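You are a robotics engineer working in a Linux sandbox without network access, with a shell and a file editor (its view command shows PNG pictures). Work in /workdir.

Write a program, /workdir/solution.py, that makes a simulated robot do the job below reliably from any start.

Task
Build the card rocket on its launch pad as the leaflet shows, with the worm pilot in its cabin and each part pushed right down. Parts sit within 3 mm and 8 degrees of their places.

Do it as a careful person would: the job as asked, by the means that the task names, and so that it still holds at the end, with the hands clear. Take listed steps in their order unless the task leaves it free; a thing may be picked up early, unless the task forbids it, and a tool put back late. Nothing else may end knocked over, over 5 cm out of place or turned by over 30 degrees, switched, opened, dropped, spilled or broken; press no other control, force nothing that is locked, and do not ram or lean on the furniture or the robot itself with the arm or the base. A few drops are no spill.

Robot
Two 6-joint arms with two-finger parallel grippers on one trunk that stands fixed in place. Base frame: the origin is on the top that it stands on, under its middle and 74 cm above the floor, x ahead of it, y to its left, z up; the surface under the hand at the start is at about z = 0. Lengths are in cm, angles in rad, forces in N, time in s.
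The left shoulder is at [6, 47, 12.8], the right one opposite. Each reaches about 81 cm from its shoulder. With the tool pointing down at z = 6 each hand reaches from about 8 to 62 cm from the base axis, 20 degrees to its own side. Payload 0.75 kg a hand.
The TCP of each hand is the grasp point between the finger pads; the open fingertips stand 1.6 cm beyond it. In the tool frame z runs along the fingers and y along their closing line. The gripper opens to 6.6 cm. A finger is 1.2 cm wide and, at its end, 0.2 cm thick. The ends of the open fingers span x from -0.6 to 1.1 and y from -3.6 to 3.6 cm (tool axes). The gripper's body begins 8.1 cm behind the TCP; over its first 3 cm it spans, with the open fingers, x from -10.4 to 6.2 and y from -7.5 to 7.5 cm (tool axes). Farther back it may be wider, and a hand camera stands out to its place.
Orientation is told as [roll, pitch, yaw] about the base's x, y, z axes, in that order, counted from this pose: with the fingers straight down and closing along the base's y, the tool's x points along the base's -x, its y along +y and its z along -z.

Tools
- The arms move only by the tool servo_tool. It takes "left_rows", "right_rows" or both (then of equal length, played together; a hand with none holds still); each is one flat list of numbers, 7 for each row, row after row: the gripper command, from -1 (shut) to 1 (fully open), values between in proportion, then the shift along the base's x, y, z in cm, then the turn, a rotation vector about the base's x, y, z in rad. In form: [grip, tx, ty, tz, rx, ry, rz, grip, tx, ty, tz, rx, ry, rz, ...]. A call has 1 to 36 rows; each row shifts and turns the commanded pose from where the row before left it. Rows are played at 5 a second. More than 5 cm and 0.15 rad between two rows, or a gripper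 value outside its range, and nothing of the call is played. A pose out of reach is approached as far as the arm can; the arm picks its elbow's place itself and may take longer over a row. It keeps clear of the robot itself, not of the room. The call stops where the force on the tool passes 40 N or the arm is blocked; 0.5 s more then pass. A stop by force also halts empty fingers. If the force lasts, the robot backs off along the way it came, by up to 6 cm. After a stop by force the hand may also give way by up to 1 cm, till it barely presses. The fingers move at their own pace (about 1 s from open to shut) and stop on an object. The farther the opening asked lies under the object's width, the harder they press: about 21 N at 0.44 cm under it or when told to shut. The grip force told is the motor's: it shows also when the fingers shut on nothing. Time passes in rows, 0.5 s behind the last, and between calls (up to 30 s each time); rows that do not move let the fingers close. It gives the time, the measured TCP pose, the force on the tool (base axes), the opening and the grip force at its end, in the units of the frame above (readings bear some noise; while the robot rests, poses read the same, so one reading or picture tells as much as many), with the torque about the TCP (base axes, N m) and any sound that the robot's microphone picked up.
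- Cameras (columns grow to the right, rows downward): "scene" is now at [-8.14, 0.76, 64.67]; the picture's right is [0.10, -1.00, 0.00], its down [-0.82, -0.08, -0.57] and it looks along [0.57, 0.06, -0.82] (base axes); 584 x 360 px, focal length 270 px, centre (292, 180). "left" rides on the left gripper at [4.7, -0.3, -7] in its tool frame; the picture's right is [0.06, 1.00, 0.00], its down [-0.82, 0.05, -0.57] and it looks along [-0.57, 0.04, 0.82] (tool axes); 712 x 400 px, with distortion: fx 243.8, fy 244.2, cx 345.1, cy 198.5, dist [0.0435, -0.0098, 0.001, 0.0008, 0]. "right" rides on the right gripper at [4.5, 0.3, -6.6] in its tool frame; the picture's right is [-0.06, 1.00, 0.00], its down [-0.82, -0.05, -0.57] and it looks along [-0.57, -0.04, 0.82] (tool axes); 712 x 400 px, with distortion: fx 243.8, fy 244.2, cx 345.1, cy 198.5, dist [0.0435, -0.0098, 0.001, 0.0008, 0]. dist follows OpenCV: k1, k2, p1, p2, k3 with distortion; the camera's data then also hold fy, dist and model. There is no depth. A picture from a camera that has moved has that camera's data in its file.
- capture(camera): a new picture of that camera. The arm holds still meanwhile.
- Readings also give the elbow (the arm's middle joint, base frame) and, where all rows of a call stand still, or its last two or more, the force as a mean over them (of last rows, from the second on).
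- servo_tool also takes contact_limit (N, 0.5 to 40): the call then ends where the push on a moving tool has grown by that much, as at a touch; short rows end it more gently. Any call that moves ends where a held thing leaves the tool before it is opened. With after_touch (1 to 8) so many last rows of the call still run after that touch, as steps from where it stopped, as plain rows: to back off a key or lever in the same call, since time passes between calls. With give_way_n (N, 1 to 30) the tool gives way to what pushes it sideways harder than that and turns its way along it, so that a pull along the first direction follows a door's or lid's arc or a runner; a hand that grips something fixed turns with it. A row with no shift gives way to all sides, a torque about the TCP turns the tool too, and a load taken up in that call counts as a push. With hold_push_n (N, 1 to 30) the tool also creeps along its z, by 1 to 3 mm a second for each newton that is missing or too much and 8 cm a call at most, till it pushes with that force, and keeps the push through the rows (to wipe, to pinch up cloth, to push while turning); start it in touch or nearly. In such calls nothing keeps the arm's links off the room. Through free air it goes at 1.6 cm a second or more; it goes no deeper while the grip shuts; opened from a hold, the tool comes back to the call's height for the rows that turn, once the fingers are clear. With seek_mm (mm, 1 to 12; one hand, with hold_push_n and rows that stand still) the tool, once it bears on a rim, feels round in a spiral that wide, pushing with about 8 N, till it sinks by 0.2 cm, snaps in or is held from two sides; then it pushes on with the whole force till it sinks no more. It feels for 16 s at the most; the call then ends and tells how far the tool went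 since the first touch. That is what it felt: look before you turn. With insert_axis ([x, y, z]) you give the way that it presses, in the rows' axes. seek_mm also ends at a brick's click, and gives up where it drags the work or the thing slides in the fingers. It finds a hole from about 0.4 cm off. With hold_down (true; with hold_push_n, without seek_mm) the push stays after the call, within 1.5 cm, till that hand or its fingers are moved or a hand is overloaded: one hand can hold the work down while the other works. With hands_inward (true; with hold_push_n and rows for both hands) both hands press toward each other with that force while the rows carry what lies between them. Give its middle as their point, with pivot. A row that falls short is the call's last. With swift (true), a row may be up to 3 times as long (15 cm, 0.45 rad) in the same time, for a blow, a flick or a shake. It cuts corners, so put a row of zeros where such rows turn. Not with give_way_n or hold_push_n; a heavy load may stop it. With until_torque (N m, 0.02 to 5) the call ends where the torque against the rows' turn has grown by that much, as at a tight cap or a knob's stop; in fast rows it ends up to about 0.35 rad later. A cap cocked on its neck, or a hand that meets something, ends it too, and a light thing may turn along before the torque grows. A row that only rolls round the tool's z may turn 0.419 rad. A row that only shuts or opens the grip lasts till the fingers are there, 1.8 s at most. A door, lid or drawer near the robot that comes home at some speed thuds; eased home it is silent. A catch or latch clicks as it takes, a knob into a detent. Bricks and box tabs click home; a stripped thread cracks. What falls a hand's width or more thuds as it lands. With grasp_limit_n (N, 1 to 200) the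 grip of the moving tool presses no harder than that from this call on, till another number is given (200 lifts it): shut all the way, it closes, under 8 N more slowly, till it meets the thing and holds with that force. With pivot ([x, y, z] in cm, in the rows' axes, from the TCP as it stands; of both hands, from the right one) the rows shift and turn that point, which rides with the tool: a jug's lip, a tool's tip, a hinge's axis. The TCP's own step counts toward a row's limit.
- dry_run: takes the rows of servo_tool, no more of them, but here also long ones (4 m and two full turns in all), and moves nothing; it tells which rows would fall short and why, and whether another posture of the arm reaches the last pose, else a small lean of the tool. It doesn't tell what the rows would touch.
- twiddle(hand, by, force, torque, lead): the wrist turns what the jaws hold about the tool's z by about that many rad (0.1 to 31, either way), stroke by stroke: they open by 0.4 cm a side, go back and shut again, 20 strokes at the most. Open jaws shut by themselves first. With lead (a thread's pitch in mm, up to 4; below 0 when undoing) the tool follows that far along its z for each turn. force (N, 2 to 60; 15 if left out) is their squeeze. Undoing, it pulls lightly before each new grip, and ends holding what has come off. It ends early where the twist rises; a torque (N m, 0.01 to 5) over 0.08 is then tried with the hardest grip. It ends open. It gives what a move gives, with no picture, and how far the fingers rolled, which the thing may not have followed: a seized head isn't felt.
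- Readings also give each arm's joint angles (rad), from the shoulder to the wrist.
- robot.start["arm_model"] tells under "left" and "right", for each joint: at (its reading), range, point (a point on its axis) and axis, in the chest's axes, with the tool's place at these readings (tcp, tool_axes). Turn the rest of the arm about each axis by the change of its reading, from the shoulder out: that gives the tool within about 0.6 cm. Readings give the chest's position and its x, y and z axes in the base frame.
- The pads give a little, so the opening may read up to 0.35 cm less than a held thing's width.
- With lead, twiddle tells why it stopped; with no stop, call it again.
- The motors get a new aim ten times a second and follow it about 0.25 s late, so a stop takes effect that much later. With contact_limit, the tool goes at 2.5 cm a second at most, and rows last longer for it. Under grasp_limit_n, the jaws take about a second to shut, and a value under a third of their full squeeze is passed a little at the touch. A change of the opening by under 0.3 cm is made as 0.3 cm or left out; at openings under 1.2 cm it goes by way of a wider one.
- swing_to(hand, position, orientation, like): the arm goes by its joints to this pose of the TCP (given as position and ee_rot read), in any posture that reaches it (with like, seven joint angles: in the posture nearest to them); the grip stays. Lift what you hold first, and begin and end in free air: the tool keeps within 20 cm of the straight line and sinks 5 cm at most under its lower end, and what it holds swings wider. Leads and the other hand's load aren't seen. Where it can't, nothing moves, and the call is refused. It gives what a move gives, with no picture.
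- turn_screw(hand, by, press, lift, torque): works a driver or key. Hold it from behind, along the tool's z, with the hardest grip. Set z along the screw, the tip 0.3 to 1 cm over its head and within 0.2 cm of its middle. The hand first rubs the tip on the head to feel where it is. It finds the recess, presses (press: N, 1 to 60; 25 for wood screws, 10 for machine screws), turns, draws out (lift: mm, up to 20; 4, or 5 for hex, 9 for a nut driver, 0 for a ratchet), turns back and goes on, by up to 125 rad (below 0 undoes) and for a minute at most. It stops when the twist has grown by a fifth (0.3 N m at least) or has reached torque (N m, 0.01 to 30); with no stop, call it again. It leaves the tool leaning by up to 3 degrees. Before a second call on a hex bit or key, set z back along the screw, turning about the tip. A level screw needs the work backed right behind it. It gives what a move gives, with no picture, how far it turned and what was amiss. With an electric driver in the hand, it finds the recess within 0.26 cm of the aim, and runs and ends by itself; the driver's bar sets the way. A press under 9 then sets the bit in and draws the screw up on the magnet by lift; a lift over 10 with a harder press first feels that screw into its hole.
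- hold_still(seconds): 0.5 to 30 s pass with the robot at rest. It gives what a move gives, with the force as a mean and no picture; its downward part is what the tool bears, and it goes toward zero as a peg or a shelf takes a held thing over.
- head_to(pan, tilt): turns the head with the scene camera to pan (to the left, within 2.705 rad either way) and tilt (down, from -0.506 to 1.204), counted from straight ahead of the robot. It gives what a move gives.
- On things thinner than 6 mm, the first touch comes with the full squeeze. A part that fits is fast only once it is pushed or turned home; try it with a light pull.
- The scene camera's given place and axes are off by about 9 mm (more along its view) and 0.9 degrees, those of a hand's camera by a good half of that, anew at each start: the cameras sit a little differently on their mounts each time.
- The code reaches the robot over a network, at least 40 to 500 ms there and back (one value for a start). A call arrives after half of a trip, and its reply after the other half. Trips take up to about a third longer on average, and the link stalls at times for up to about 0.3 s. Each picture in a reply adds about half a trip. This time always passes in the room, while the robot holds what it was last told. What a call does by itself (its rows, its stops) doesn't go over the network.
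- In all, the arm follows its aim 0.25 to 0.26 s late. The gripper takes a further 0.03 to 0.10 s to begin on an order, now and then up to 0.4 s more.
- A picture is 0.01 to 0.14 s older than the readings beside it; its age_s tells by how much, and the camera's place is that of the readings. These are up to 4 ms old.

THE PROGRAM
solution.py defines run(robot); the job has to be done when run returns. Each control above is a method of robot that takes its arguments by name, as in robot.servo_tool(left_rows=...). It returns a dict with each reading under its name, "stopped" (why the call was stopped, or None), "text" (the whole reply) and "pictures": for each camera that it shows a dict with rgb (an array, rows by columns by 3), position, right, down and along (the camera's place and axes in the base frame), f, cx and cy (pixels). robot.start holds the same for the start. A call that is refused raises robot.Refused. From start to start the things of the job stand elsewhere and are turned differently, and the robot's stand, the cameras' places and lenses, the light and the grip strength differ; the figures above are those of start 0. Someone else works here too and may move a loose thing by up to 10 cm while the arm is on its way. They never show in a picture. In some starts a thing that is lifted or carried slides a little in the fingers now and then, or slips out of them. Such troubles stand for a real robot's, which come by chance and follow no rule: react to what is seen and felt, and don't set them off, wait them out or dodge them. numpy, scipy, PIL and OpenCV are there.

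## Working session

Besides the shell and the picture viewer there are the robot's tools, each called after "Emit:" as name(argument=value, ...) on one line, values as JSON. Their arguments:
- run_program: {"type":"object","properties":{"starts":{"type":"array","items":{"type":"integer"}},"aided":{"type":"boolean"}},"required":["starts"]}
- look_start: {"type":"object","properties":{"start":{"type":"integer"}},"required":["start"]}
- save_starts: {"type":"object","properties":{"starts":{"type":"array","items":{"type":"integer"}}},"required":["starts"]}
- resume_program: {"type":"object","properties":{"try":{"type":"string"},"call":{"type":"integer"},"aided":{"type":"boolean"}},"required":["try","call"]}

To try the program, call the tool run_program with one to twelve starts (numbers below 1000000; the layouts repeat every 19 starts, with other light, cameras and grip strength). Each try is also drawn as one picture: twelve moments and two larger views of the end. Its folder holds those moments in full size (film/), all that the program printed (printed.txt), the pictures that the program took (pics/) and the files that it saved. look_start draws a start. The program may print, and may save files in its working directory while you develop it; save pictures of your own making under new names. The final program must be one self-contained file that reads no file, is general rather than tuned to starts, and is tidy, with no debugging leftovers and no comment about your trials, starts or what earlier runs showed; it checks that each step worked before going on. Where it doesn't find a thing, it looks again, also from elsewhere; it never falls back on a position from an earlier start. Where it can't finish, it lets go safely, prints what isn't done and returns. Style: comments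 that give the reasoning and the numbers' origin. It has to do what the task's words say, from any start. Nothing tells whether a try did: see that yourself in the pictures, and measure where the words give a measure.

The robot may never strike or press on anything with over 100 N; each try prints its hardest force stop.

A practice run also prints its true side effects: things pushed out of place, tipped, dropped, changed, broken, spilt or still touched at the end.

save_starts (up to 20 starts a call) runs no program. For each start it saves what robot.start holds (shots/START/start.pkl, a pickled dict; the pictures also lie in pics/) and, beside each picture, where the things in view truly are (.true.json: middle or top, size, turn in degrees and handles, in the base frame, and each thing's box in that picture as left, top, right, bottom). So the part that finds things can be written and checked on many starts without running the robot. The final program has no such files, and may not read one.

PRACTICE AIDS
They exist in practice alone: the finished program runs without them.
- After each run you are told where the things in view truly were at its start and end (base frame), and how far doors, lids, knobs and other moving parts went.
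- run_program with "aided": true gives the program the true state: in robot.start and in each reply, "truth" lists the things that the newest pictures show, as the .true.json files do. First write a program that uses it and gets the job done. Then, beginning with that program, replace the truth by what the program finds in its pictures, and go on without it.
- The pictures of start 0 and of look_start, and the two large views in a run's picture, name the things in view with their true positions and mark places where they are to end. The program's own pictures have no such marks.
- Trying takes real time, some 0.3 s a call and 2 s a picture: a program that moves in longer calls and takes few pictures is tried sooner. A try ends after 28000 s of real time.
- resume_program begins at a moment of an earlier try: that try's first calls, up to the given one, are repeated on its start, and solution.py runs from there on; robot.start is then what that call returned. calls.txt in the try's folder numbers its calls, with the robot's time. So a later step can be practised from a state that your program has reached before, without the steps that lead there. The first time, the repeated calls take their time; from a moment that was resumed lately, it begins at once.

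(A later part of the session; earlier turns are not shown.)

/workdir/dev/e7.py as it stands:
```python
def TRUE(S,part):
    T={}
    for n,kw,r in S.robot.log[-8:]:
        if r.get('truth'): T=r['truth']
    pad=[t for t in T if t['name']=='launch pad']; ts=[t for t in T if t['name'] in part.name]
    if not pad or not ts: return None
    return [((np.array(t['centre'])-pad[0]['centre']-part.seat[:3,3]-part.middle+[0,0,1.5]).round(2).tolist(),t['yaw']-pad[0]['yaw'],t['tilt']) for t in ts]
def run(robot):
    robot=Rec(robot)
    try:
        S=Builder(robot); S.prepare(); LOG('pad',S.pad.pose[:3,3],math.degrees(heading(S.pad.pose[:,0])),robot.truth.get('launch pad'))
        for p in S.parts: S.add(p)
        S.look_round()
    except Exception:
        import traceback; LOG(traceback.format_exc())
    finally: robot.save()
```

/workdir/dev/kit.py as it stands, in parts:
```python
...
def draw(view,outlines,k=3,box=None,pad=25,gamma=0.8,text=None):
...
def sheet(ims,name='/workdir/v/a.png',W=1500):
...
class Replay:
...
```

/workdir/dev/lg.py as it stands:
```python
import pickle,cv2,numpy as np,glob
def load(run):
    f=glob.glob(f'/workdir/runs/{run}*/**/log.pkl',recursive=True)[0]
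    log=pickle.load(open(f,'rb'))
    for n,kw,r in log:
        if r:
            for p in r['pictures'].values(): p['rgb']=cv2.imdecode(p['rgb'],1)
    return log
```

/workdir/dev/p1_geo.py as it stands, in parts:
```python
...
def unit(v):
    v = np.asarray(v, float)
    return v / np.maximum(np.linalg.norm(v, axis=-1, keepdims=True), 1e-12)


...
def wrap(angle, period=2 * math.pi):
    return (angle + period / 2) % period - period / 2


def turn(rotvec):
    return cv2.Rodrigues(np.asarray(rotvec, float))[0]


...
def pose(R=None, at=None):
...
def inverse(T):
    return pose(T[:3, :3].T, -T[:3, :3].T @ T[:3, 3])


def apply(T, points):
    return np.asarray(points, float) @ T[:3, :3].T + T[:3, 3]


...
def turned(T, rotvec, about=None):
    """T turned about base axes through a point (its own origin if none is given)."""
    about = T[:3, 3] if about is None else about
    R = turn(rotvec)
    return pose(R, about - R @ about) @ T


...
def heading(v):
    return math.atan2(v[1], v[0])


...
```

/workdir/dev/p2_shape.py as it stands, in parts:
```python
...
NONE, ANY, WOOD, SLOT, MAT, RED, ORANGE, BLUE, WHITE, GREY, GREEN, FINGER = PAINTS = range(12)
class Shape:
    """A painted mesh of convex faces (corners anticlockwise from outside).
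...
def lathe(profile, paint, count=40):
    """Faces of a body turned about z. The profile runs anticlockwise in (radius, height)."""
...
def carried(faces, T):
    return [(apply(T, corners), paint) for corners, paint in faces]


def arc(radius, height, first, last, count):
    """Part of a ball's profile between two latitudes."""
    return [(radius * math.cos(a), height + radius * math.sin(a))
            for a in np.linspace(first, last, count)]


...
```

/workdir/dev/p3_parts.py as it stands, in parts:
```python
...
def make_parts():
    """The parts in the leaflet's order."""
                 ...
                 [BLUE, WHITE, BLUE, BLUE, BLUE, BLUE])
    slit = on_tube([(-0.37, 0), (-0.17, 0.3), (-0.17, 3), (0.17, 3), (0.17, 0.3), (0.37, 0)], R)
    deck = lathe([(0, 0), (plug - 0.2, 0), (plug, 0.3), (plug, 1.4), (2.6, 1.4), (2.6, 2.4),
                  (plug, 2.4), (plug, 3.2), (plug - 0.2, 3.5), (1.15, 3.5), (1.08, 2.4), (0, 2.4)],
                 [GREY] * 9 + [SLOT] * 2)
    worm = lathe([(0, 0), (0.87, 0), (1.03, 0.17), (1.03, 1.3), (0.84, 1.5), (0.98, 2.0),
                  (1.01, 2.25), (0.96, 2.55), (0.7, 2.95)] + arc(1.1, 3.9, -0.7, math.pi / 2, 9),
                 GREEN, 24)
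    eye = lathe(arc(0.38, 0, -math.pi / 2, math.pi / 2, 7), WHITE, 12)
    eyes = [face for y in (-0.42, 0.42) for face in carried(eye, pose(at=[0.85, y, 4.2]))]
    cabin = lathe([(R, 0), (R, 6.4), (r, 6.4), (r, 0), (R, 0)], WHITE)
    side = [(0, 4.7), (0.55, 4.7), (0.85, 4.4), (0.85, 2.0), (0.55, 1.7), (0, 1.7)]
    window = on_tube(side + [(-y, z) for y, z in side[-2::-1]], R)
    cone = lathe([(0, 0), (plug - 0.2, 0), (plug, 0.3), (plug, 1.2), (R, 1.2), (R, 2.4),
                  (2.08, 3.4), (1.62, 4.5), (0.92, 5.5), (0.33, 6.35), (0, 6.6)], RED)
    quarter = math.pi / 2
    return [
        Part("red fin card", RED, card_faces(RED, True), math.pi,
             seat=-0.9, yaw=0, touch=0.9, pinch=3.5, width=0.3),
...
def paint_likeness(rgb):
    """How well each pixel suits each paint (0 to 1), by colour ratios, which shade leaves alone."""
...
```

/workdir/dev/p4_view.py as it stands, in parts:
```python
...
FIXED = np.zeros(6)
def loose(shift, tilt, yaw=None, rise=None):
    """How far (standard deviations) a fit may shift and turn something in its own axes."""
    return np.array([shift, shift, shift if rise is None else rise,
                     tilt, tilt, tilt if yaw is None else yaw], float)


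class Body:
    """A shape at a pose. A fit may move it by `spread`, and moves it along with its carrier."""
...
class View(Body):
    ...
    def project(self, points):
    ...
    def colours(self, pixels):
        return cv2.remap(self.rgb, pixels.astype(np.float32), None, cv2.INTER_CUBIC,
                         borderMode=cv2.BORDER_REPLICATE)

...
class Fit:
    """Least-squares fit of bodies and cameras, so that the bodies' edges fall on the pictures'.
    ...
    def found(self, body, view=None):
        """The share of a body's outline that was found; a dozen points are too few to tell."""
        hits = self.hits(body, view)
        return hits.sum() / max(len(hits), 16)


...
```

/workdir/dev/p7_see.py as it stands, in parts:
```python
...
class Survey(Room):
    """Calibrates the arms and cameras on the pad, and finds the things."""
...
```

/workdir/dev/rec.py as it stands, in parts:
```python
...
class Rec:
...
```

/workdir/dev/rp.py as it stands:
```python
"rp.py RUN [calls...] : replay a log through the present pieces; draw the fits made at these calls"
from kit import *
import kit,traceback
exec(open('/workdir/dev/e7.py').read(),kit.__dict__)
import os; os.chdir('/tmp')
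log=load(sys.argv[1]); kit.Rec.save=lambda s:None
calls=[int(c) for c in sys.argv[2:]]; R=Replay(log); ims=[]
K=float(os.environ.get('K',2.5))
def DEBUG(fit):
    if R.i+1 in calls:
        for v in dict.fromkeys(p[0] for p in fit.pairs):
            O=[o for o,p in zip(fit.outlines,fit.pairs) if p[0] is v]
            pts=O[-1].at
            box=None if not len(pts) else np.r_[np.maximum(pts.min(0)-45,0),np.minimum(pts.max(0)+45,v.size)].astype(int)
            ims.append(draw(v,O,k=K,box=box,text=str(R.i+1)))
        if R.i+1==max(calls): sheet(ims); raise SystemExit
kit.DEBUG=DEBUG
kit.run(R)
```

```bash
cd /workdir; for s in 0 2; do sed -n '/plan red/,/placed red/p' runs/019_start$s/out.txt | grep -E "plan|off|settled|placed|took" | cut -c1-200; done; cd dev; python3 - <<'E'
import pickle,numpy as np
for s in (0,2):
    log=pickle.load(open(f'/workdir/runs/019_start{s}/log.pkl','rb')); last=None; row=[]
    for i,(n,kw,r) in enumerate(log[:145 if s==0 else 126]):
        T=r.get('truth') or []
        for t in T:
            if t['name']=='launch pad': pad=np.array(t['centre']); py=t['yaw']
        for t in T:
            if t['name']=='fin card' and np.hypot(*(np.array(t['centre'])-pad)[:2])<1.5 and n=='capture' and kw['camera']=='left':
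                row.append('[%d] %s y%s t%s'%(i,' '.join('%.1f'%x for x in np.array(t['centre'])-pad-[0,0,3]),t['yaw']-py,t['tilt']))
    print(s,' | '.join(row))
E
```

```text
[40] plan red fin card left 0.016 room 2.068 take [-0.002 -0.194 -0.981] put [ 0.003 -0.199 -0.98 ] [-0.015  0.98  -0.199] 66 1
[50] settled [ 0.065 -0.027  0.238] [0.001 0.003 0.003]
[51] took [0.013 0.031 0.248] 0.25
[60] off [ 0.125 -0.073 -2.383] [-0.006 -0.014  0.003]
[63] settled [ 0.044 -0.019 -0.069] [-0.004  0.002 -0.003]
[65] off [ 0.06  -0.015 -1.399] [-0.006  0.006 -0.004]
[79] off [-0.06  -0.166 -0.327] [ 0.037 -0.001  0.003]
[82] off [ 0.058 -0.068 -2.112] [0.065 0.023 0.003]
[88] settled [-0.021  0.032  0.17 ] [ 0.004  0.004 -0.005]
[90] off [-0.04   0.032 -1.178] [-0.002  0.003 -0.008]
[100] off [ 0.019 -0.042 -0.321] [ 0.046 -0.014  0.003]
[103] off [ 0.136 -0.113 -1.883] [ 0.072 -0.001  0.002]
[112] settled [-0.023 -0.057  0.326] [-0.008 -0.006 -0.001]
[114] off [-0.054 -0.09  -1.034] [-0.012  0.004 -0.008]
[121] off [-0.208  0.458 -1.741] [ 0.031  0.005 -0.006]
[124] off [-0.454  0.768 -2.859] [ 0.038  0.024 -0.007]
[128] settled [ 0.034 -0.029  1.28 ] [-0.02  -0.015  0.004]
[130] off [ 0.039 -0.012 -0.757] [-0.01  -0.017  0.005]
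[139] off [ 0.059 -0.122  0.057] [-0.008 -0.017  0.005]
[144] placed red fin card 0.724 [-0.006  0.08  -0.033] 0.623 -0.234 [([0.0, 0.1, 0.0], 0.0, 1), ([-13.5, -7.9, -1.8], 0.0, 0)]
[40] plan red fin card right 0.026 room 2.035 take [-0.015  0.207 -0.978] put [ 0.001  0.199 -0.98 ] [-0.003 -0.98  -0.199] 48 1
[46] settled [ 0.006  0.023 -0.127] [-0.005 -0.    -0.004]
[47] took [0.009 0.042 0.102] 0.25
[56] off [ 0.008 -0.423 -3.792] [-0.015 -0.001 -0.002]
[65] settled [ 0.048 -0.034  0.838] [ 0.019 -0.004 -0.004]
[67] off [ 0.1   -0.009 -1.299] [ 0.018 -0.011 -0.008]
[79] off [-0.102 -0.073 -0.442] [-0.056  0.    -0.   ]
[82] off [-0.1   -0.087 -1.715] [-0.059 -0.013  0.003]
[85] settled [ 0.046 -0.002  0.011] [-0.005  0.003  0.002]
[87] off [ 0.03  -0.006 -1.281] [0.004 0.007 0.003]
[99] off [-0.217 -0.146 -0.221] [-0.128  0.016 -0.015]
[102] off [-0.056  0.047 -1.638] [-0.044  0.013 -0.003]
[109] settled [ 0.02  -0.008  0.198] [-0.005  0.006 -0.004]
[111] off [ 0.013 -0.015 -1.113] [-0.001  0.01  -0.003]
[120] off [-0.064  0.089 -0.072] [ 0.004  0.019 -0.002]
[125] placed red fin card 0.894 [-0.005 -0.121  0.044] 0.915 0.013 [([0.1, 0.0, 0.0], 0.0, 1), ([-13.5, -8.1, -1.8], 0.0, 0)]
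0 [57] -0.1 -0.1 2.4 y0.0 t1 | [58] -0.1 -0.1 2.4 y0.0 t1 | [63] 0.0 -0.1 1.4 y0.0 t0 | [77] 0.0 0.0 0.4 y0.0 t4 | [80] 0.0 0.1 2.1 y0.0 t4 | [88] 0.1 -0.2 1.2 y0.0 t0 | [98] 0.0 0.1 0.4 y0.0 t4 | [101] -0.1 0.1 1.9 y0.0 t4 | [112] 0.1 -0.1 1.0 y1.0 t1 | [119] 0.2 -0.4 1.8 y0.0 t2 | [122] 0.4 -0.8 2.9 y0.0 t3 | [128] 0.0 -0.1 0.8 y0.0 t2 | [137] 0.0 0.0 0.0 y0.0 t1 | [142] 0.0 0.1 0.0 y0.0 t1
2 [55] -0.1 0.4 3.7 y0.0 t1 | [66] -0.1 0.1 1.3 y0.0 t1 | [78] 0.0 -0.1 0.5 y0.0 t3 | [81] 0.2 0.1 1.9 y0.0 t3 | [86] -0.1 0.0 1.2 y0.0 t0 | [98] 0.0 -0.2 0.3 y0.0 t3 | [101] 0.0 -0.1 1.6 y0.0 t2 | [110] -0.1 0.0 1.1 y0.0 t1 | [119] -0.1 0.0 0.1 y0.0 t1 | [124] 0.1 0.0 0.0 y0.0 t1
```

```bash
cd /workdir/dev; K=2.2 python3 rp.py 019_start0 65 79 > /dev/null; grep -E "^\[(65|79|82)\] measure" ../runs/019_start0/out.txt | cut -c1-220
```

```text
[65] measure 0.95/411 0.97/173 0.95/411 0.97/173 0.98/135 0.99/90 pad [ 0.036  0.018  0.011  0.     0.    -0.   ] part [ 0.021  0.013 -0.009  0.002 -0.004  0.001] side [ 0.029 -0.166 -0.08 ]
[79] measure 0.89/422 0.96/206 0.89/422 0.96/206 0.95/76 0.89/47 pad [ 0.012 -0.153  0.009 -0.001 -0.012  0.005] part [-0.053  0.071 -0.002 -0.017  0.012 -0.006] side [-0.012 -0.217 -0.182]
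[82] measure 0.96/400 0.90/180 0.96/400 0.90/180 0.98/127 0.98/84 pad [ 0.078  0.003  0.009  0.001  0.012 -0.006] part [ 0.043 -0.219  0.074 -0.03  -0.011 -0.   ] side [ 0.062 -0.166 -0.037]
```

View /workdir/v/a.png

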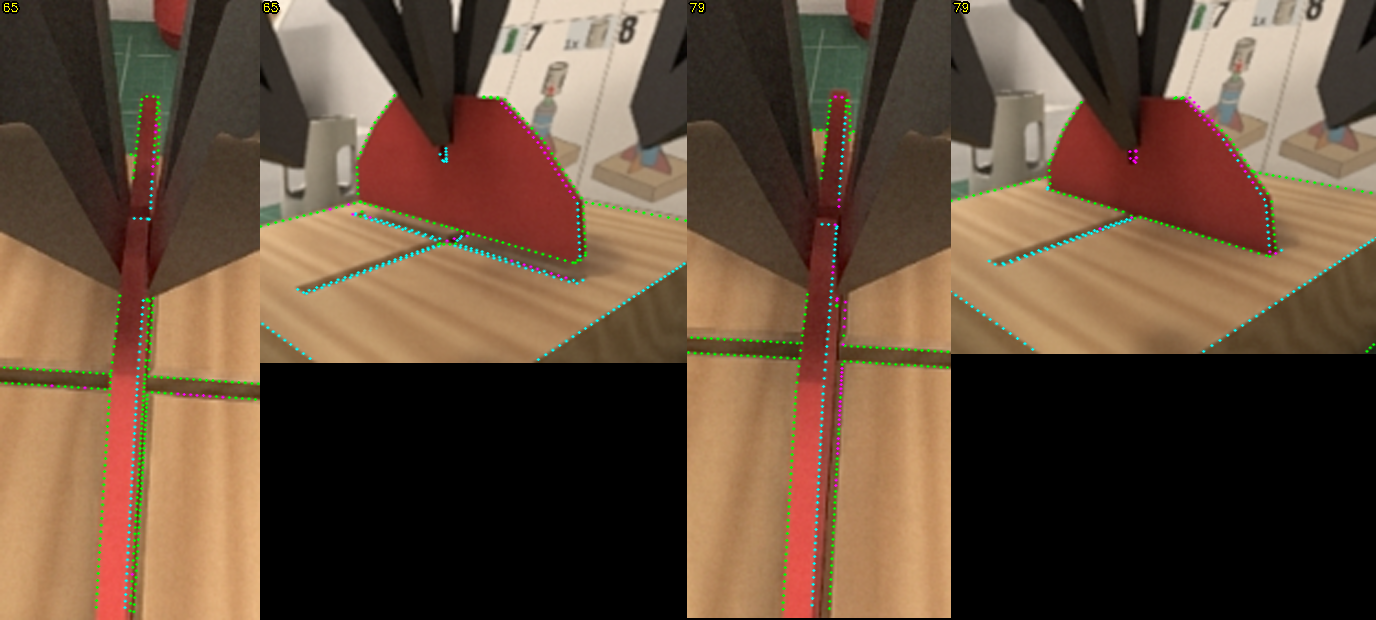

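```bash
cd /workdir/dev; grep -E "spin worm|inspect worm" ../runs/019_start*/out.txt ../runs/018_start*/out.txt | cut -c1-330; cat > t53.py <<'E'
"collect worm views (with fitted plain pose and true yaw) from runs"
from kit import *
import kit,os
exec(open('/workdir/dev/e7.py').read(),kit.__dict__)
os.chdir('/tmp'); kit.Rec.save=lambda s:None
data=[]
for run in sys.argv[1:]:
    log=load(run); R=Replay(log)
    def yaw():
        for n,kw,r in log[:R.i+1][::-1]:
            for t in r.get('truth',[]):
                if t['name']=='worm pilot': return t['yaw'],t['tilt']
    def strip(v): v.likeness=None; v.rgb=v.rgb.astype(np.uint8); return v
    import copy
    old=kit.Survey.spin
    def spin(S,part,T,views,hiding,old=old):
        U=old(S,part,T,views,hiding)
        if part.paint==GREEN: data.append((run,'spin',yaw(),U,[strip(copy.copy(v)) for v in views],[v.pose for v in views]))
        return U
    kit.Survey.spin=spin
    def DEBUG(fit):
        body=fit.pairs[-1][1]
        if GREEN in body.shape.triangle_paints:
            vs=list(dict.fromkeys(p[0] for p in fit.pairs))
            data.append((run,'measure',yaw(),fit.pose(body),[strip(copy.copy(v)) for v in vs],[fit.pose(v) for v in vs]))
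    kit.DEBUG=DEBUG
    kit.run(R); kit.Survey.spin=old
for d in data:
    for v in d[4]: v.fingers=[]
pickle.dump(data,open('/tmp/worms_%s.pkl'%sys.argv[1],'wb')); print(len(data))
E
(python3 t53.py 019_start0 019_start6 & python3 t53.py 019_start16; wait) 2>&1 | tail -3
```

```text
../runs/019_start0/out.txt:[335] inspect worm pilot 0.835 [ 23.082 -16.251   3.53 ] 1.361
../runs/019_start0/out.txt:[337] inspect worm pilot 0.841 [ 23.225 -16.216   3.428] 0.322
../runs/019_start0/out.txt:[337] spin worm pilot 26.359 [  2.   3.   2.   3.  -1.   7.   1.   1.  -3.   2.   3.   1.  11.  14.   9.  11.   9.  20.  26.  19.  11.   7.  -2.   1.  -1.  -4. -11.  -9. -13. -13. -18. -16. -15. -13. -11. -16.  -8.  -6.  -5.  -3.  -1.  -1.]
../runs/019_start16/out.txt:[289] inspect worm pilot 0.793 [ 18.161 -24.567   3.565] 2.336
../runs/019_start16/out.txt:[291] inspect worm pilot 0.756 [ 18.22  -24.552   3.489] 0.399
../runs/019_start16/out.txt:[291] spin worm pilot 9.351 [  4.   8.   6.   5.   7.   9.   8.   5.   8.   9.   8.   9.   2.  -1.   1.   5.   5.   3.  -6.  -7. -12.  -6. -12. -12.  -9. -13.  -8.  -8.  -3. -11.  -7.  -9. -11.  -7.  -7.  -2.   1.   2.  -2.  -5.   1.   1.]
../runs/019_start6/out.txt:[294] inspect worm pilot 0.939 [ 22.883 -20.867   3.599] 0.627
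../runs/019_start6/out.txt:[296] inspect worm pilot 0.865 [ 23.077 -20.829   3.395] 0.696
../runs/019_start6/out.txt:[296] spin worm pilot 32.555 [  1.  -5.  -6.  -8.  -5.  -3.   0.   3.  10.   4.   3.   7.  22.  30.  33.  16.   3.  -7.   3.  15.   8.   0.  -8. -22. -17. -20. -16. -15. -14. -14.  -8.  -8.  -5.  -8.  -5.  -0.   5.   1.   1.   3.  -2.   0.]
../runs/018_start1/out.txt:[288] inspect worm pilot 0.988 [ 25.049 -24.955   3.676] 2.203
../runs/018_start1/out.txt:[290] inspect worm pilot 0.864 [ 25.201 -24.984   3.515] 1.001
../runs/018_start1/out.txt:[290] spin worm pilot 25.649 [  3.   0.   3.   1.   1.  -4.  -3.  -4.  -4.  -6.  -6.  -8. -12.  -4.  -6. -11.  -9. -11.  -9. -11. -10.  -7.  -9.  -6.   3.  11.   8.  -1.   2.   4.  20.  24.  26.  17.   5.  13.  17.  18.  12.   9.   4.  -0.]
../runs/018_start3/out.txt:[302] inspect worm pilot 0.805 [ 18.03  -28.069   3.493] 0.635
../runs/018_start3/out.txt:[304] inspect worm pilot 0.678 [ 18.153 -28.06    3.442] 1.609
../runs/018_start3/out.txt:[304] spin worm pilot 32.509 [  4.   2.  -5.  -2.  -5.  -4.  -0.  -6.  -7.  -8.  -9. -10.  -9.  -8.  -7.  -9. -11. -13. -12.  -7.   0.  10.  18.  11.  17.  11.  16.  27.  33.  27.  21.  11.  14.  12.   8.   1.   3.  -0.  -1.  -3.   1.   3.]
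../runs/018_start5/out.txt:[308] inspect worm pilot 0.915 [ 32.765 -16.053   3.511] 1.36
../runs/018_start5/out.txt:[310] inspect worm pilot 0.777 [ 32.809 -16.048   3.491] 1.095
../runs/018_start5/out.txt:[310] spin worm pilot 43.356 [-11. -10.   1.   8.  17.   9.   5.   4.  21.  43.  37.  23.   9.   4.  10.  21.  16.  -4.  -8.  -9. -11. -12. -13.  -4.  -4.   1.  -2.  -5.  -0.   0.   2.   1.   1.   2.  -2.  -4.  -4.  -9.  -8.  -9.  -9.  -9.]
5
10
```

```bash
cd /workdir/dev; cat > t54.py <<'E'
from kit import *
D=[d for f in sorted(glob.glob('/tmp/worms_*.pkl')) for d in pickle.load(open(f,'rb'))]
W=make_parts()[4]; ims=[]
for run,kind,(yaw,tilt),T,views,poses in D:
    if kind=='measure' and sum(1 for d in D if d[0]==run and d[1]=='measure' and d[3] is T and d is [e for e in D if e[0]==run][-1])==0: continue
    U=pose(turn(math.radians(yaw-90)*Z),T[:3,3])
    for v,P in zip(views,poses):
        C=inverse(P)@U; c=v.project(apply(C,3.9*Z)); s=v.focal[0]/apply(C,3.9*Z)[2]
        k=110/(s*1.0); M=np.array([[-k,0,150+k*c[0]],[0,-k,150+k*c[1]]])*1.0
        M[:,:2]*=.8; M[:,2]=150-M[:,:2]@c
        im=cv2.warpAffine(np.ascontiguousarray(v.rgb[...,::-1]),M,(300,300),flags=cv2.INTER_CUBIC)
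        for y in (-.42,.42):
            p=M@np.r_[v.project(apply(C,[.85,y,4.2])),1]; cv2.circle(im,tuple(np.rint(p).astype(int)),int(.38*88),(255,0,255),1)
        e=apply(inverse(U),P[:3,3])-3.9*Z
        cv2.putText(im,'%s %s az%.0f el%.0f'%(run[-2:],kind,math.degrees(heading(e)),math.degrees(math.asin(unit(e)[2]))),(2,11),0,.45,(0,255,255),1); ims.append(im)
sheet(ims,W=1200)
E
python3 t54.py
```

```text
(no output)
```

View /workdir/v/a.png

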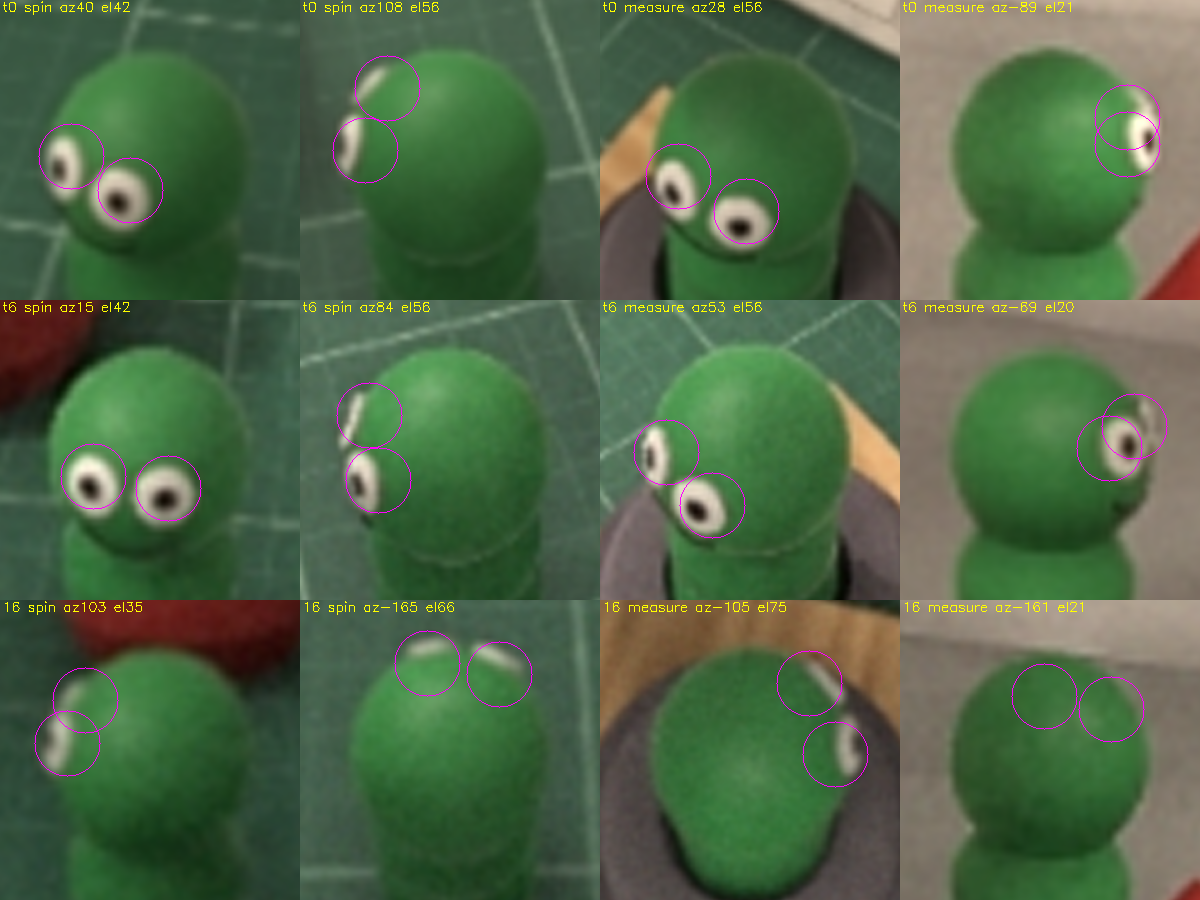

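```bash
cd /workdir/dev; cat > t55.py <<'E'
from kit import *
D=[d for f in sorted(glob.glob('/tmp/worms_*.pkl')) for d in pickle.load(open(f,'rb'))]
W=make_parts()[4]; obs=[]
for run,kind,(yaw,tilt),T,views,poses in D:
    for v,P in zip(views,poses):
        v.rgb=v.rgb.astype(np.float32); v.likeness=paint_likeness(cv2.GaussianBlur(v.rgb,(0,0),.7)/v.white); v.pose=P; v.spread=FIXED
        U=turned(T,wrap(math.radians(yaw-90)-heading(T[:,0]))*Z)
        # refit the head alone in this view
        head=Shape(lathe(arc(1.1,3.9,-0.5,math.pi/2,9),GREEN,24)); b=Body(head,U,loose(.2,0)); f=Fit([v],[b],reaches=(3,2,2),spacing=1.5); 
        C=inverse(P)@U; C2=inverse(P)@f.pose(b)
        az,el=np.meshgrid(np.radians(np.arange(-70,71,2.5)),np.radians(np.arange(-40,61,2.5))[::-1])
        n=np.stack([np.cos(az)*np.cos(el),np.sin(az)*np.cos(el),np.sin(el)],-1); p=apply(C,3.9*Z+1.15*n)
        facing=-((n@C[:3,:3].T)*unit(p)).sum(-1)
        im=v.colours(v.project(p)); im[facing<.35]=0
        if (facing>.35).mean()>.45:
            im=cv2.resize(np.clip(im[...,::-1],0,255).astype(np.uint8),None,fx=5,fy=5,interpolation=cv2.INTER_CUBIC)
            for a in (-25,0,25): cv2.line(im,(int((a+70)*2+2),0),(int((a+70)*2+2),300),(255,0,255))
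            for a in (0,15): cv2.line(im,(0,int((60-a)*2+2)),(300,int((60-a)*2+2)),(255,0,255))
            e=apply(inverse(U),P[:3,3])-3.9*Z
            cv2.putText(im,'%s az%.0f el%.0f'%(run[-2:],math.degrees(heading(e)),math.degrees(math.asin(unit(e)[2]))),(2,11),0,.45,(0,255,255),1); obs.append(im)
sheet(obs,W=1200)
E
python3 t55.py
```

```text
(no output)
```

View /workdir/v/a.png

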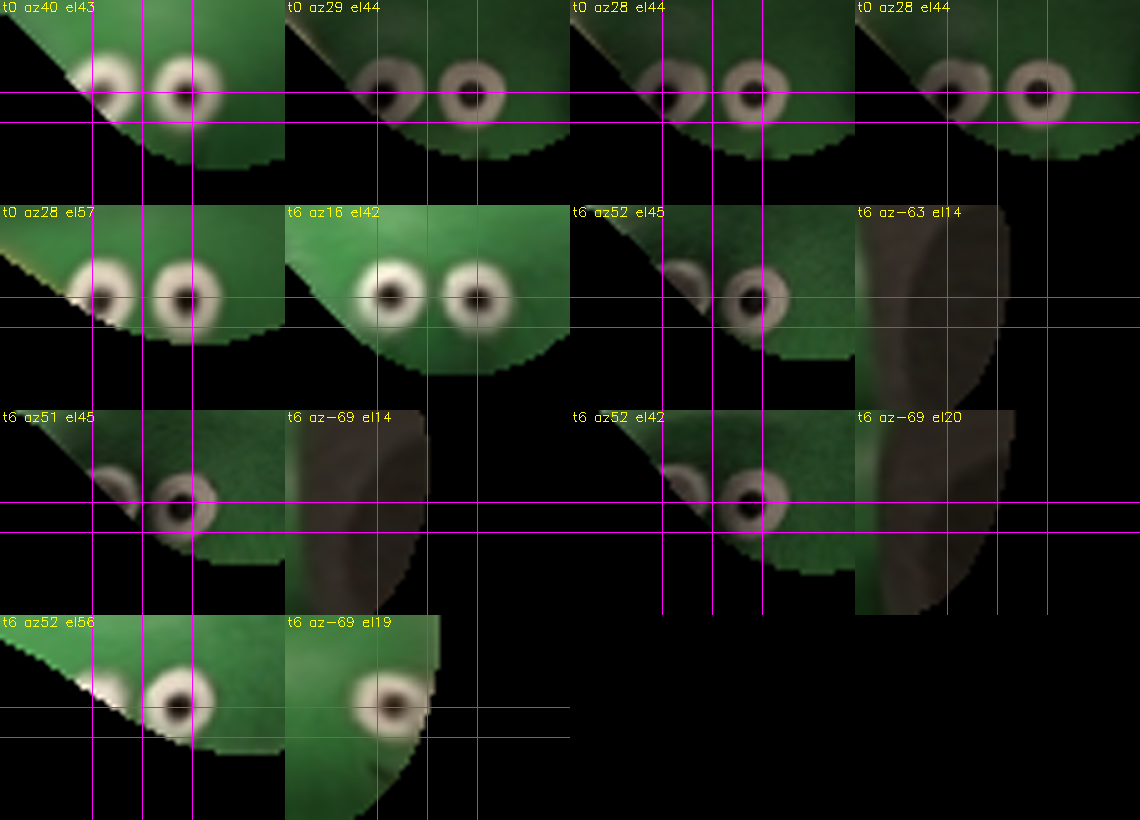

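```bash
cd /workdir/dev; python3 - <<'E'
s=open('p3_parts.py').read()
old=s[s.index("    eye = lathe("):s.index("    cabin = lathe(")]
new='''    eye = lathe([(0, 1.0), (0.335, 1.05), (0.25, 1.125), (0, 1.16)], WHITE, 12)
    eyes = [face for aside in (-0.365, 0.365)
            for face in carried(eye, pose(turn(aside * Z) @ turn(1.33 * Y), 3.9 * Z))]
'''
open('p3_parts.py','w').write(s.replace(old,new))
E
cat > t56.py <<'E'
from kit import *
import kit
D=[d for f in sorted(glob.glob('/tmp/worms_*.pkl')) for d in pickle.load(open(f,'rb'))]
W=make_parts()[4]; ims=[]
for run,kind,(yaw,tilt),T,views,poses in D:
    for v,P in zip(views,poses):
        v.rgb=v.rgb.astype(np.float32); v.likeness=paint_likeness(cv2.GaussianBlur(v.rgb,(0,0),.7)/v.white); v.pose=P; v.spread=FIXED
    U=Survey.spin(None,W,T,views,[]) if kind=='spin' else turned(T,wrap(math.radians(yaw-90+5)-heading(T[:,0]))*Z)
    e0=math.degrees(wrap(heading(U[:,0])-math.radians(yaw-90)))
    b=Body(W.shape,U,loose(.3,.05,yaw=.15)); f=Fit(views,[b],reaches=(4,3,2,2),spacing=1.5)
    print(run,kind,'%.1f -> %.1f'%(e0,math.degrees(wrap(heading(f.pose(b)[:,0])-math.radians(yaw-90)))),'%.2f'%f.found(b),'sd %.1f'%math.degrees(.15*np.sqrt(np.linalg.inv(f.normal)[5,5])))
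    if len(ims)<12: ims+=[draw(v,[o],k=5,pad=8) for v,o in zip(views,f.outlines)]
sheet(ims)
E
python3 t56.py | cut -c1-250
```

```text
spin worm pilot 31.671 [ 32.  16.   4.  -7.  -6.  -7. -13. -25. -35. -32. -32. -28. -29. -23. -24. -24. -19. -20.  -9. -10. -14. -10.  -1.   0.  -0.   2.   5.  13.  15.  18.  19.  13.  13.  17.  22.  21.  21.  28.  23.  19.  20.  29.]
019_start0 spin 1.5 -> 0.3 0.85 sd 1.8
019_start0 measure 5.0 -> 1.0 0.62 sd 0.8
019_start0 measure 5.0 -> 0.8 0.59 sd 0.9
019_start0 measure 5.0 -> 1.5 0.39 sd 0.9
019_start0 measure 5.0 -> 1.3 0.69 sd 1.4
spin worm pilot 31.275 [ 23.   4. -13. -15.  -4.  -4. -17. -26. -31. -33. -27. -33. -27. -24. -20. -18. -18. -18. -10.  -8.  -6.  -2.  -2.   6.  12.  11.  12.  12.  12.  15.  14.   6.   4.   5.   8.  14.  16.   3.   2.   2.  14.  31.]
019_start6 spin -1.5 -> 2.0 0.87 sd 1.7
019_start6 measure 5.0 -> -1.0 0.59 sd 1.0
019_start6 measure 5.0 -> -0.9 0.54 sd 0.9
019_start6 measure 5.0 -> -1.6 0.43 sd 1.0
019_start6 measure 5.0 -> -3.0 0.64 sd 1.5
spin worm pilot 34.9 [ 30.  28.  27.  26.  35.  32.  26.  22.  19.  23.  19.  20.  11.   2.  -2.  -2.  -0.  -6. -10. -16. -18. -17. -16. -15. -19. -16. -15.  -8.  -8.  -6.  -2.  -2.   0.  -1.  -1.  -0.   0.  10.  15.  13.  16.  26.]
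019_start16 spin -2.3 -> -0.9 0.80 sd 3.6
019_start16 measure 5.0 -> 5.0 0.70 sd 1.4
019_start16 measure 5.0 -> 3.8 0.67 sd 1.4
019_start16 measure 5.0 -> 4.4 0.57 sd 1.5
019_start16 measure 5.0 -> 2.0 0.66 sd 2.3
```

View /workdir/v/a.png

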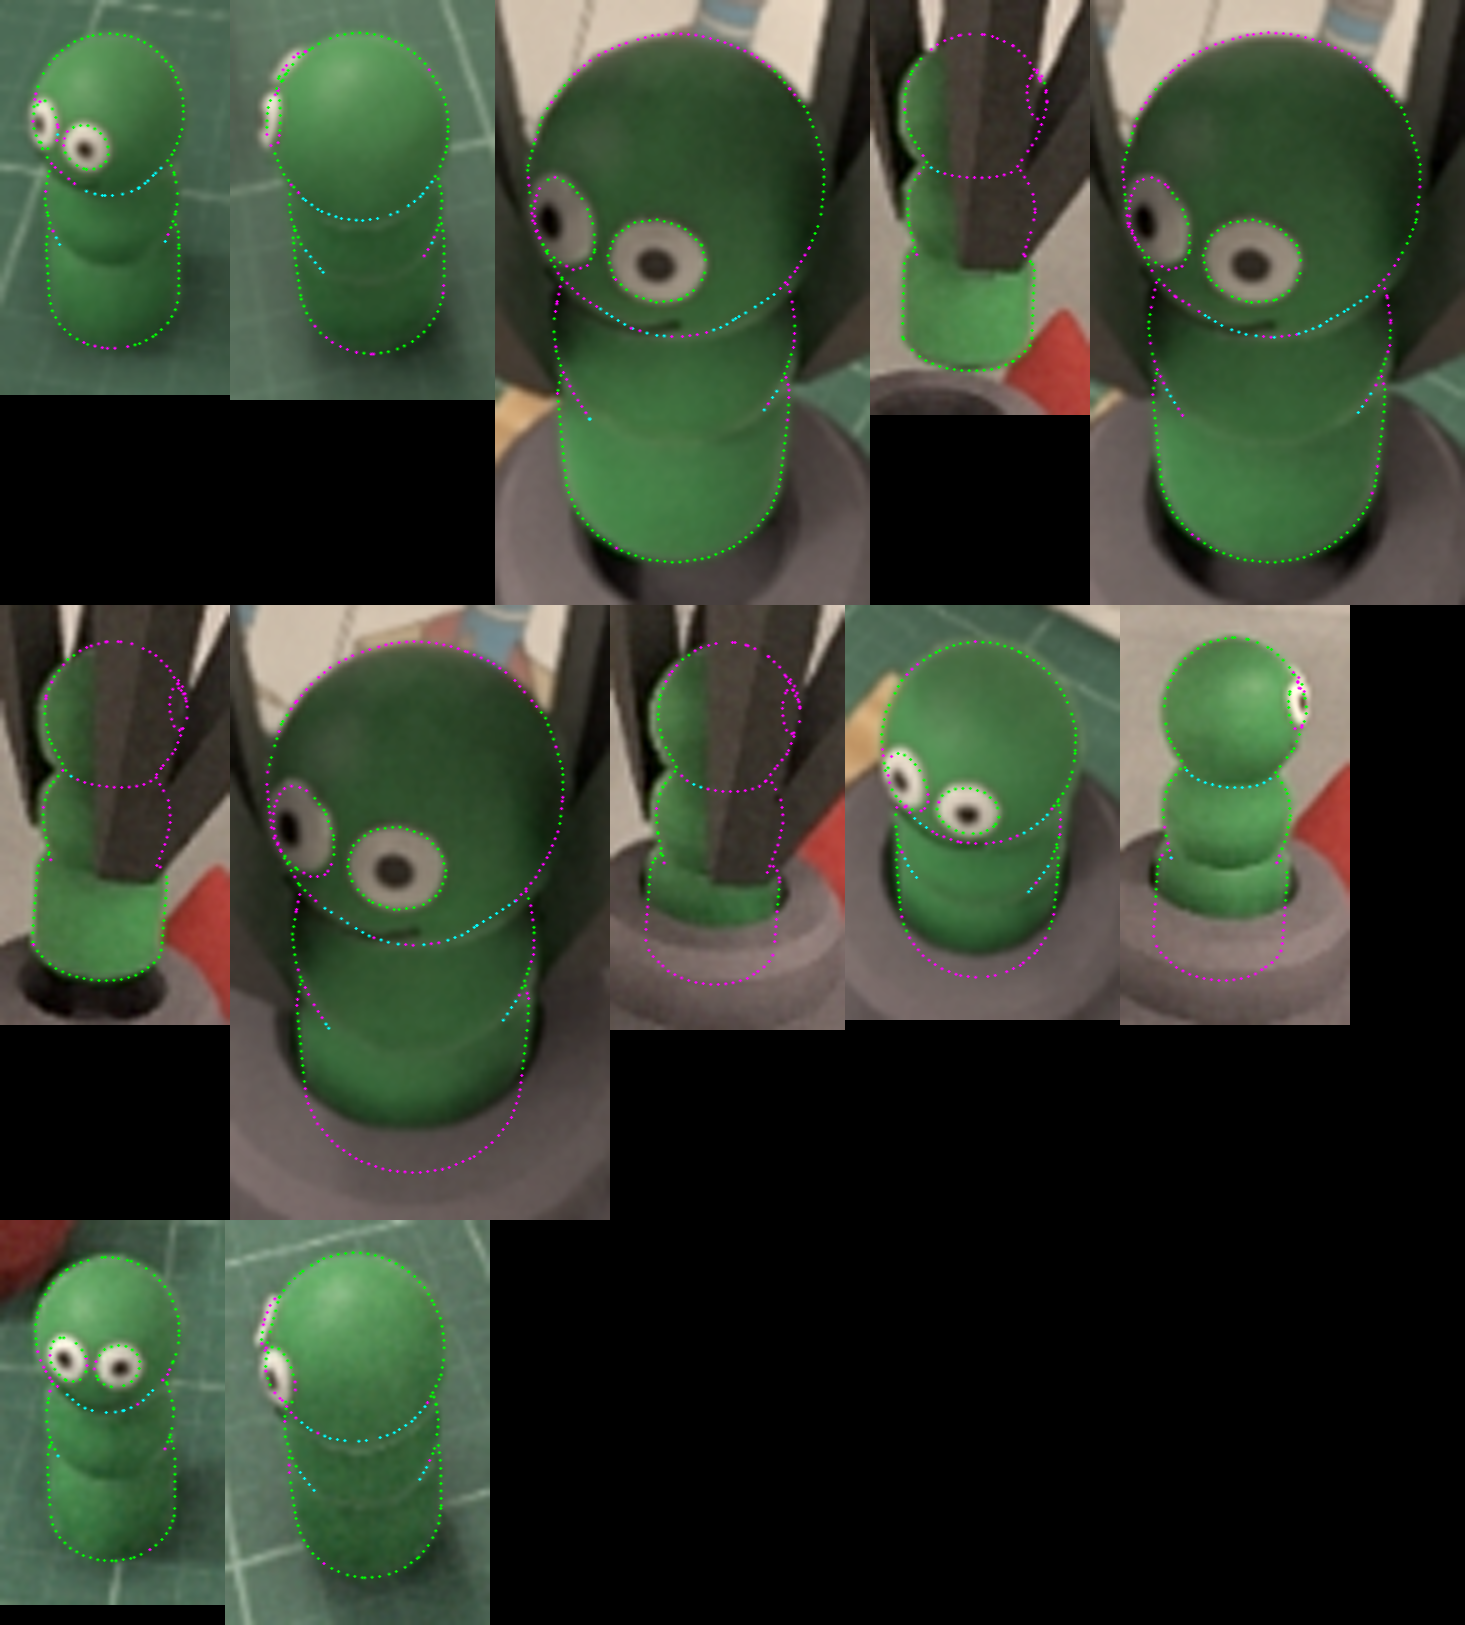

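```bash
cd /workdir/dev; grep -h settled ../runs/019_start*/out.txt | sed 's/[][]/ /g' | awk '{printf "%s ", $5}'; echo; python3 - <<'E'
import pickle,numpy as np
np.set_printoptions(precision=2,suppress=True,linewidth=200)
for s,side,a,b in ((2,'right',52,66),(0,'left',118,130),(0,'left',98,113)):
    log=pickle.load(open(f'/workdir/runs/019_start{s}/log.pkl','rb')); last=None
    for i in range(a,b):
        n,kw,r=log[i]
        if side+'_rows' not in kw: continue
        rows=np.array(kw[side+'_rows']).reshape(-1,7); p=np.array(r[side+'_position'])
        print(i,len(rows),'cmd',rows[:,1:4].sum(0),'moved',None if last is None else p-last,'F',r[side+'_wrist_force']); last=p
    print()
E
```

```text
0.238 -0.069 0.17 0.326 1.28 0.616 0.234 0.482 0.016 0.398 0.254 -0.001 -0.027 0.618 -0.021 0.139 0.243 0.146 0.448 0.278 0.393 0.266 0.262 -0.004 0.022 0.294 0.293 0.127 0.03 0.766 0.424 0.122 0.043 0.069 -0.009 -0.145 0.14 -0.206 0.387 -0.016 -0.127 0.838 0.011 0.198 0.018 0.225 0.345 -0.087 0.463 0.02 0.557 0.453 0.015 0.227 0.052 0.484 0.351 0.114 0.653 -0.082 -0.018 0.055 0.03 0.367 0.4 0.006 -0.023 0.191 
52 10 cmd [13.12 -7.8   0.08] moved None F [0.9, 1.2, 2.8]
56 3 cmd [ 0.06 -0.7  -1.89] moved [-0.1  -0.55 -1.92] F [0.1, 1.7, 2.6]
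57 1 cmd [ 0.1   0.23 -0.01] moved [ 0.07 -0.01 -0.49] F [-8.1, -10.5, -2.2]
58 1 cmd [ 0.04  0.29 -0.  ] moved [0.09 0.23 0.04] F [-7.6, -9.9, -1.6]
59 1 cmd [-0.05  0.05 -0.  ] moved [0.01 0.13 0.01] F [-7.4, -11.5, -1.8]
60 1 cmd [-0.06 -0.08  0.  ] moved [0.   0.01 0.  ] F [0.1, -0.1, 1.3]
61 1 cmd [-0.06 -0.09  0.  ] moved [-0.11 -0.09 -0.2 ] F [4.6, 3.4, 2.9]
62 1 cmd [ 0.06  0.02 -0.  ] moved [-0.02  0.01 -0.01] F [-5.2, -5.7, -0.3]
63 1 cmd [ 0.09  0.01 -0.  ] moved [0.01 0.02 0.01] F [-8.0, -8.8, -1.2]
64 1 cmd [ 0.08 -0.01 -0.  ] moved [0.02 0.02 0.04] F [-6.9, -7.3, -2.0]

118 1 cmd [ 0.38 -0.44  1.4 ] moved None F [-6.3, 11.2, -2.5]
121 1 cmd [ 0.12 -0.19  1.61] moved [ 0.16 -0.3   1.11] F [-5.3, 8.0, -2.5]
124 2 cmd [-0.3   0.73 -2.67] moved [-0.39  0.54 -2.09] F [-6.9, 10.9, -1.9]
125 1 cmd [ 0.11 -0.02 -0.  ] moved [ 0.05  0.03 -0.02] F [-8.3, 11.1, -1.9]
126 1 cmd [ 0.06 -0.06 -0.  ] moved [-0.01  0.01  0.03] F [-6.2, 9.7, -1.6]
127 1 cmd [ 0.07 -0.08 -0.  ] moved [ 0.04 -0.05  0.  ] F [-7.7, 12.1, -1.3]

100 3 cmd [ 0.06 -0.06  3.55] moved None F [0.4, 1.1, -4.1]
103 1 cmd [-0.03 -0.39 -2.42] moved [-0.1  -0.19 -0.25] F [-6.4, 10.9, -1.7]
104 1 cmd [ 0.22 -0.23 -0.31] moved [ 0.29 -0.44 -0.31] F [-6.9, 11.1, -1.2]
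105 1 cmd [-0.06  0.19 -0.  ] moved [ 0.02 -0.03  0.01] F [1.1, -0.3, 1.9]
106 1 cmd [-0.08  0.22 -0.01] moved [-0.1   0.13 -0.3 ] F [2.9, -5.6, 2.0]
107 1 cmd [ 0.04  0.05 -0.  ] moved [-0.04  0.08 -0.14] F [3.5, -6.1, 1.8]
108 1 cmd [ 0.09 -0.05  0.  ] moved [ 0.    0.02 -0.02] F [-1.7, 2.4, -0.6]
109 1 cmd [ 0.09 -0.07  0.  ] moved [ 0.17 -0.13  0.35] F [-7.3, 10.2, -2.2]
110 1 cmd [-0.11  0.1  -0.  ] moved [0.02 0.   0.04] F [2.0, -2.8, 3.3]
111 1 cmd [-0.13  0.11 -0.  ] moved [-0.08  0.13 -0.27] F [2.4, -6.3, 1.4]
```

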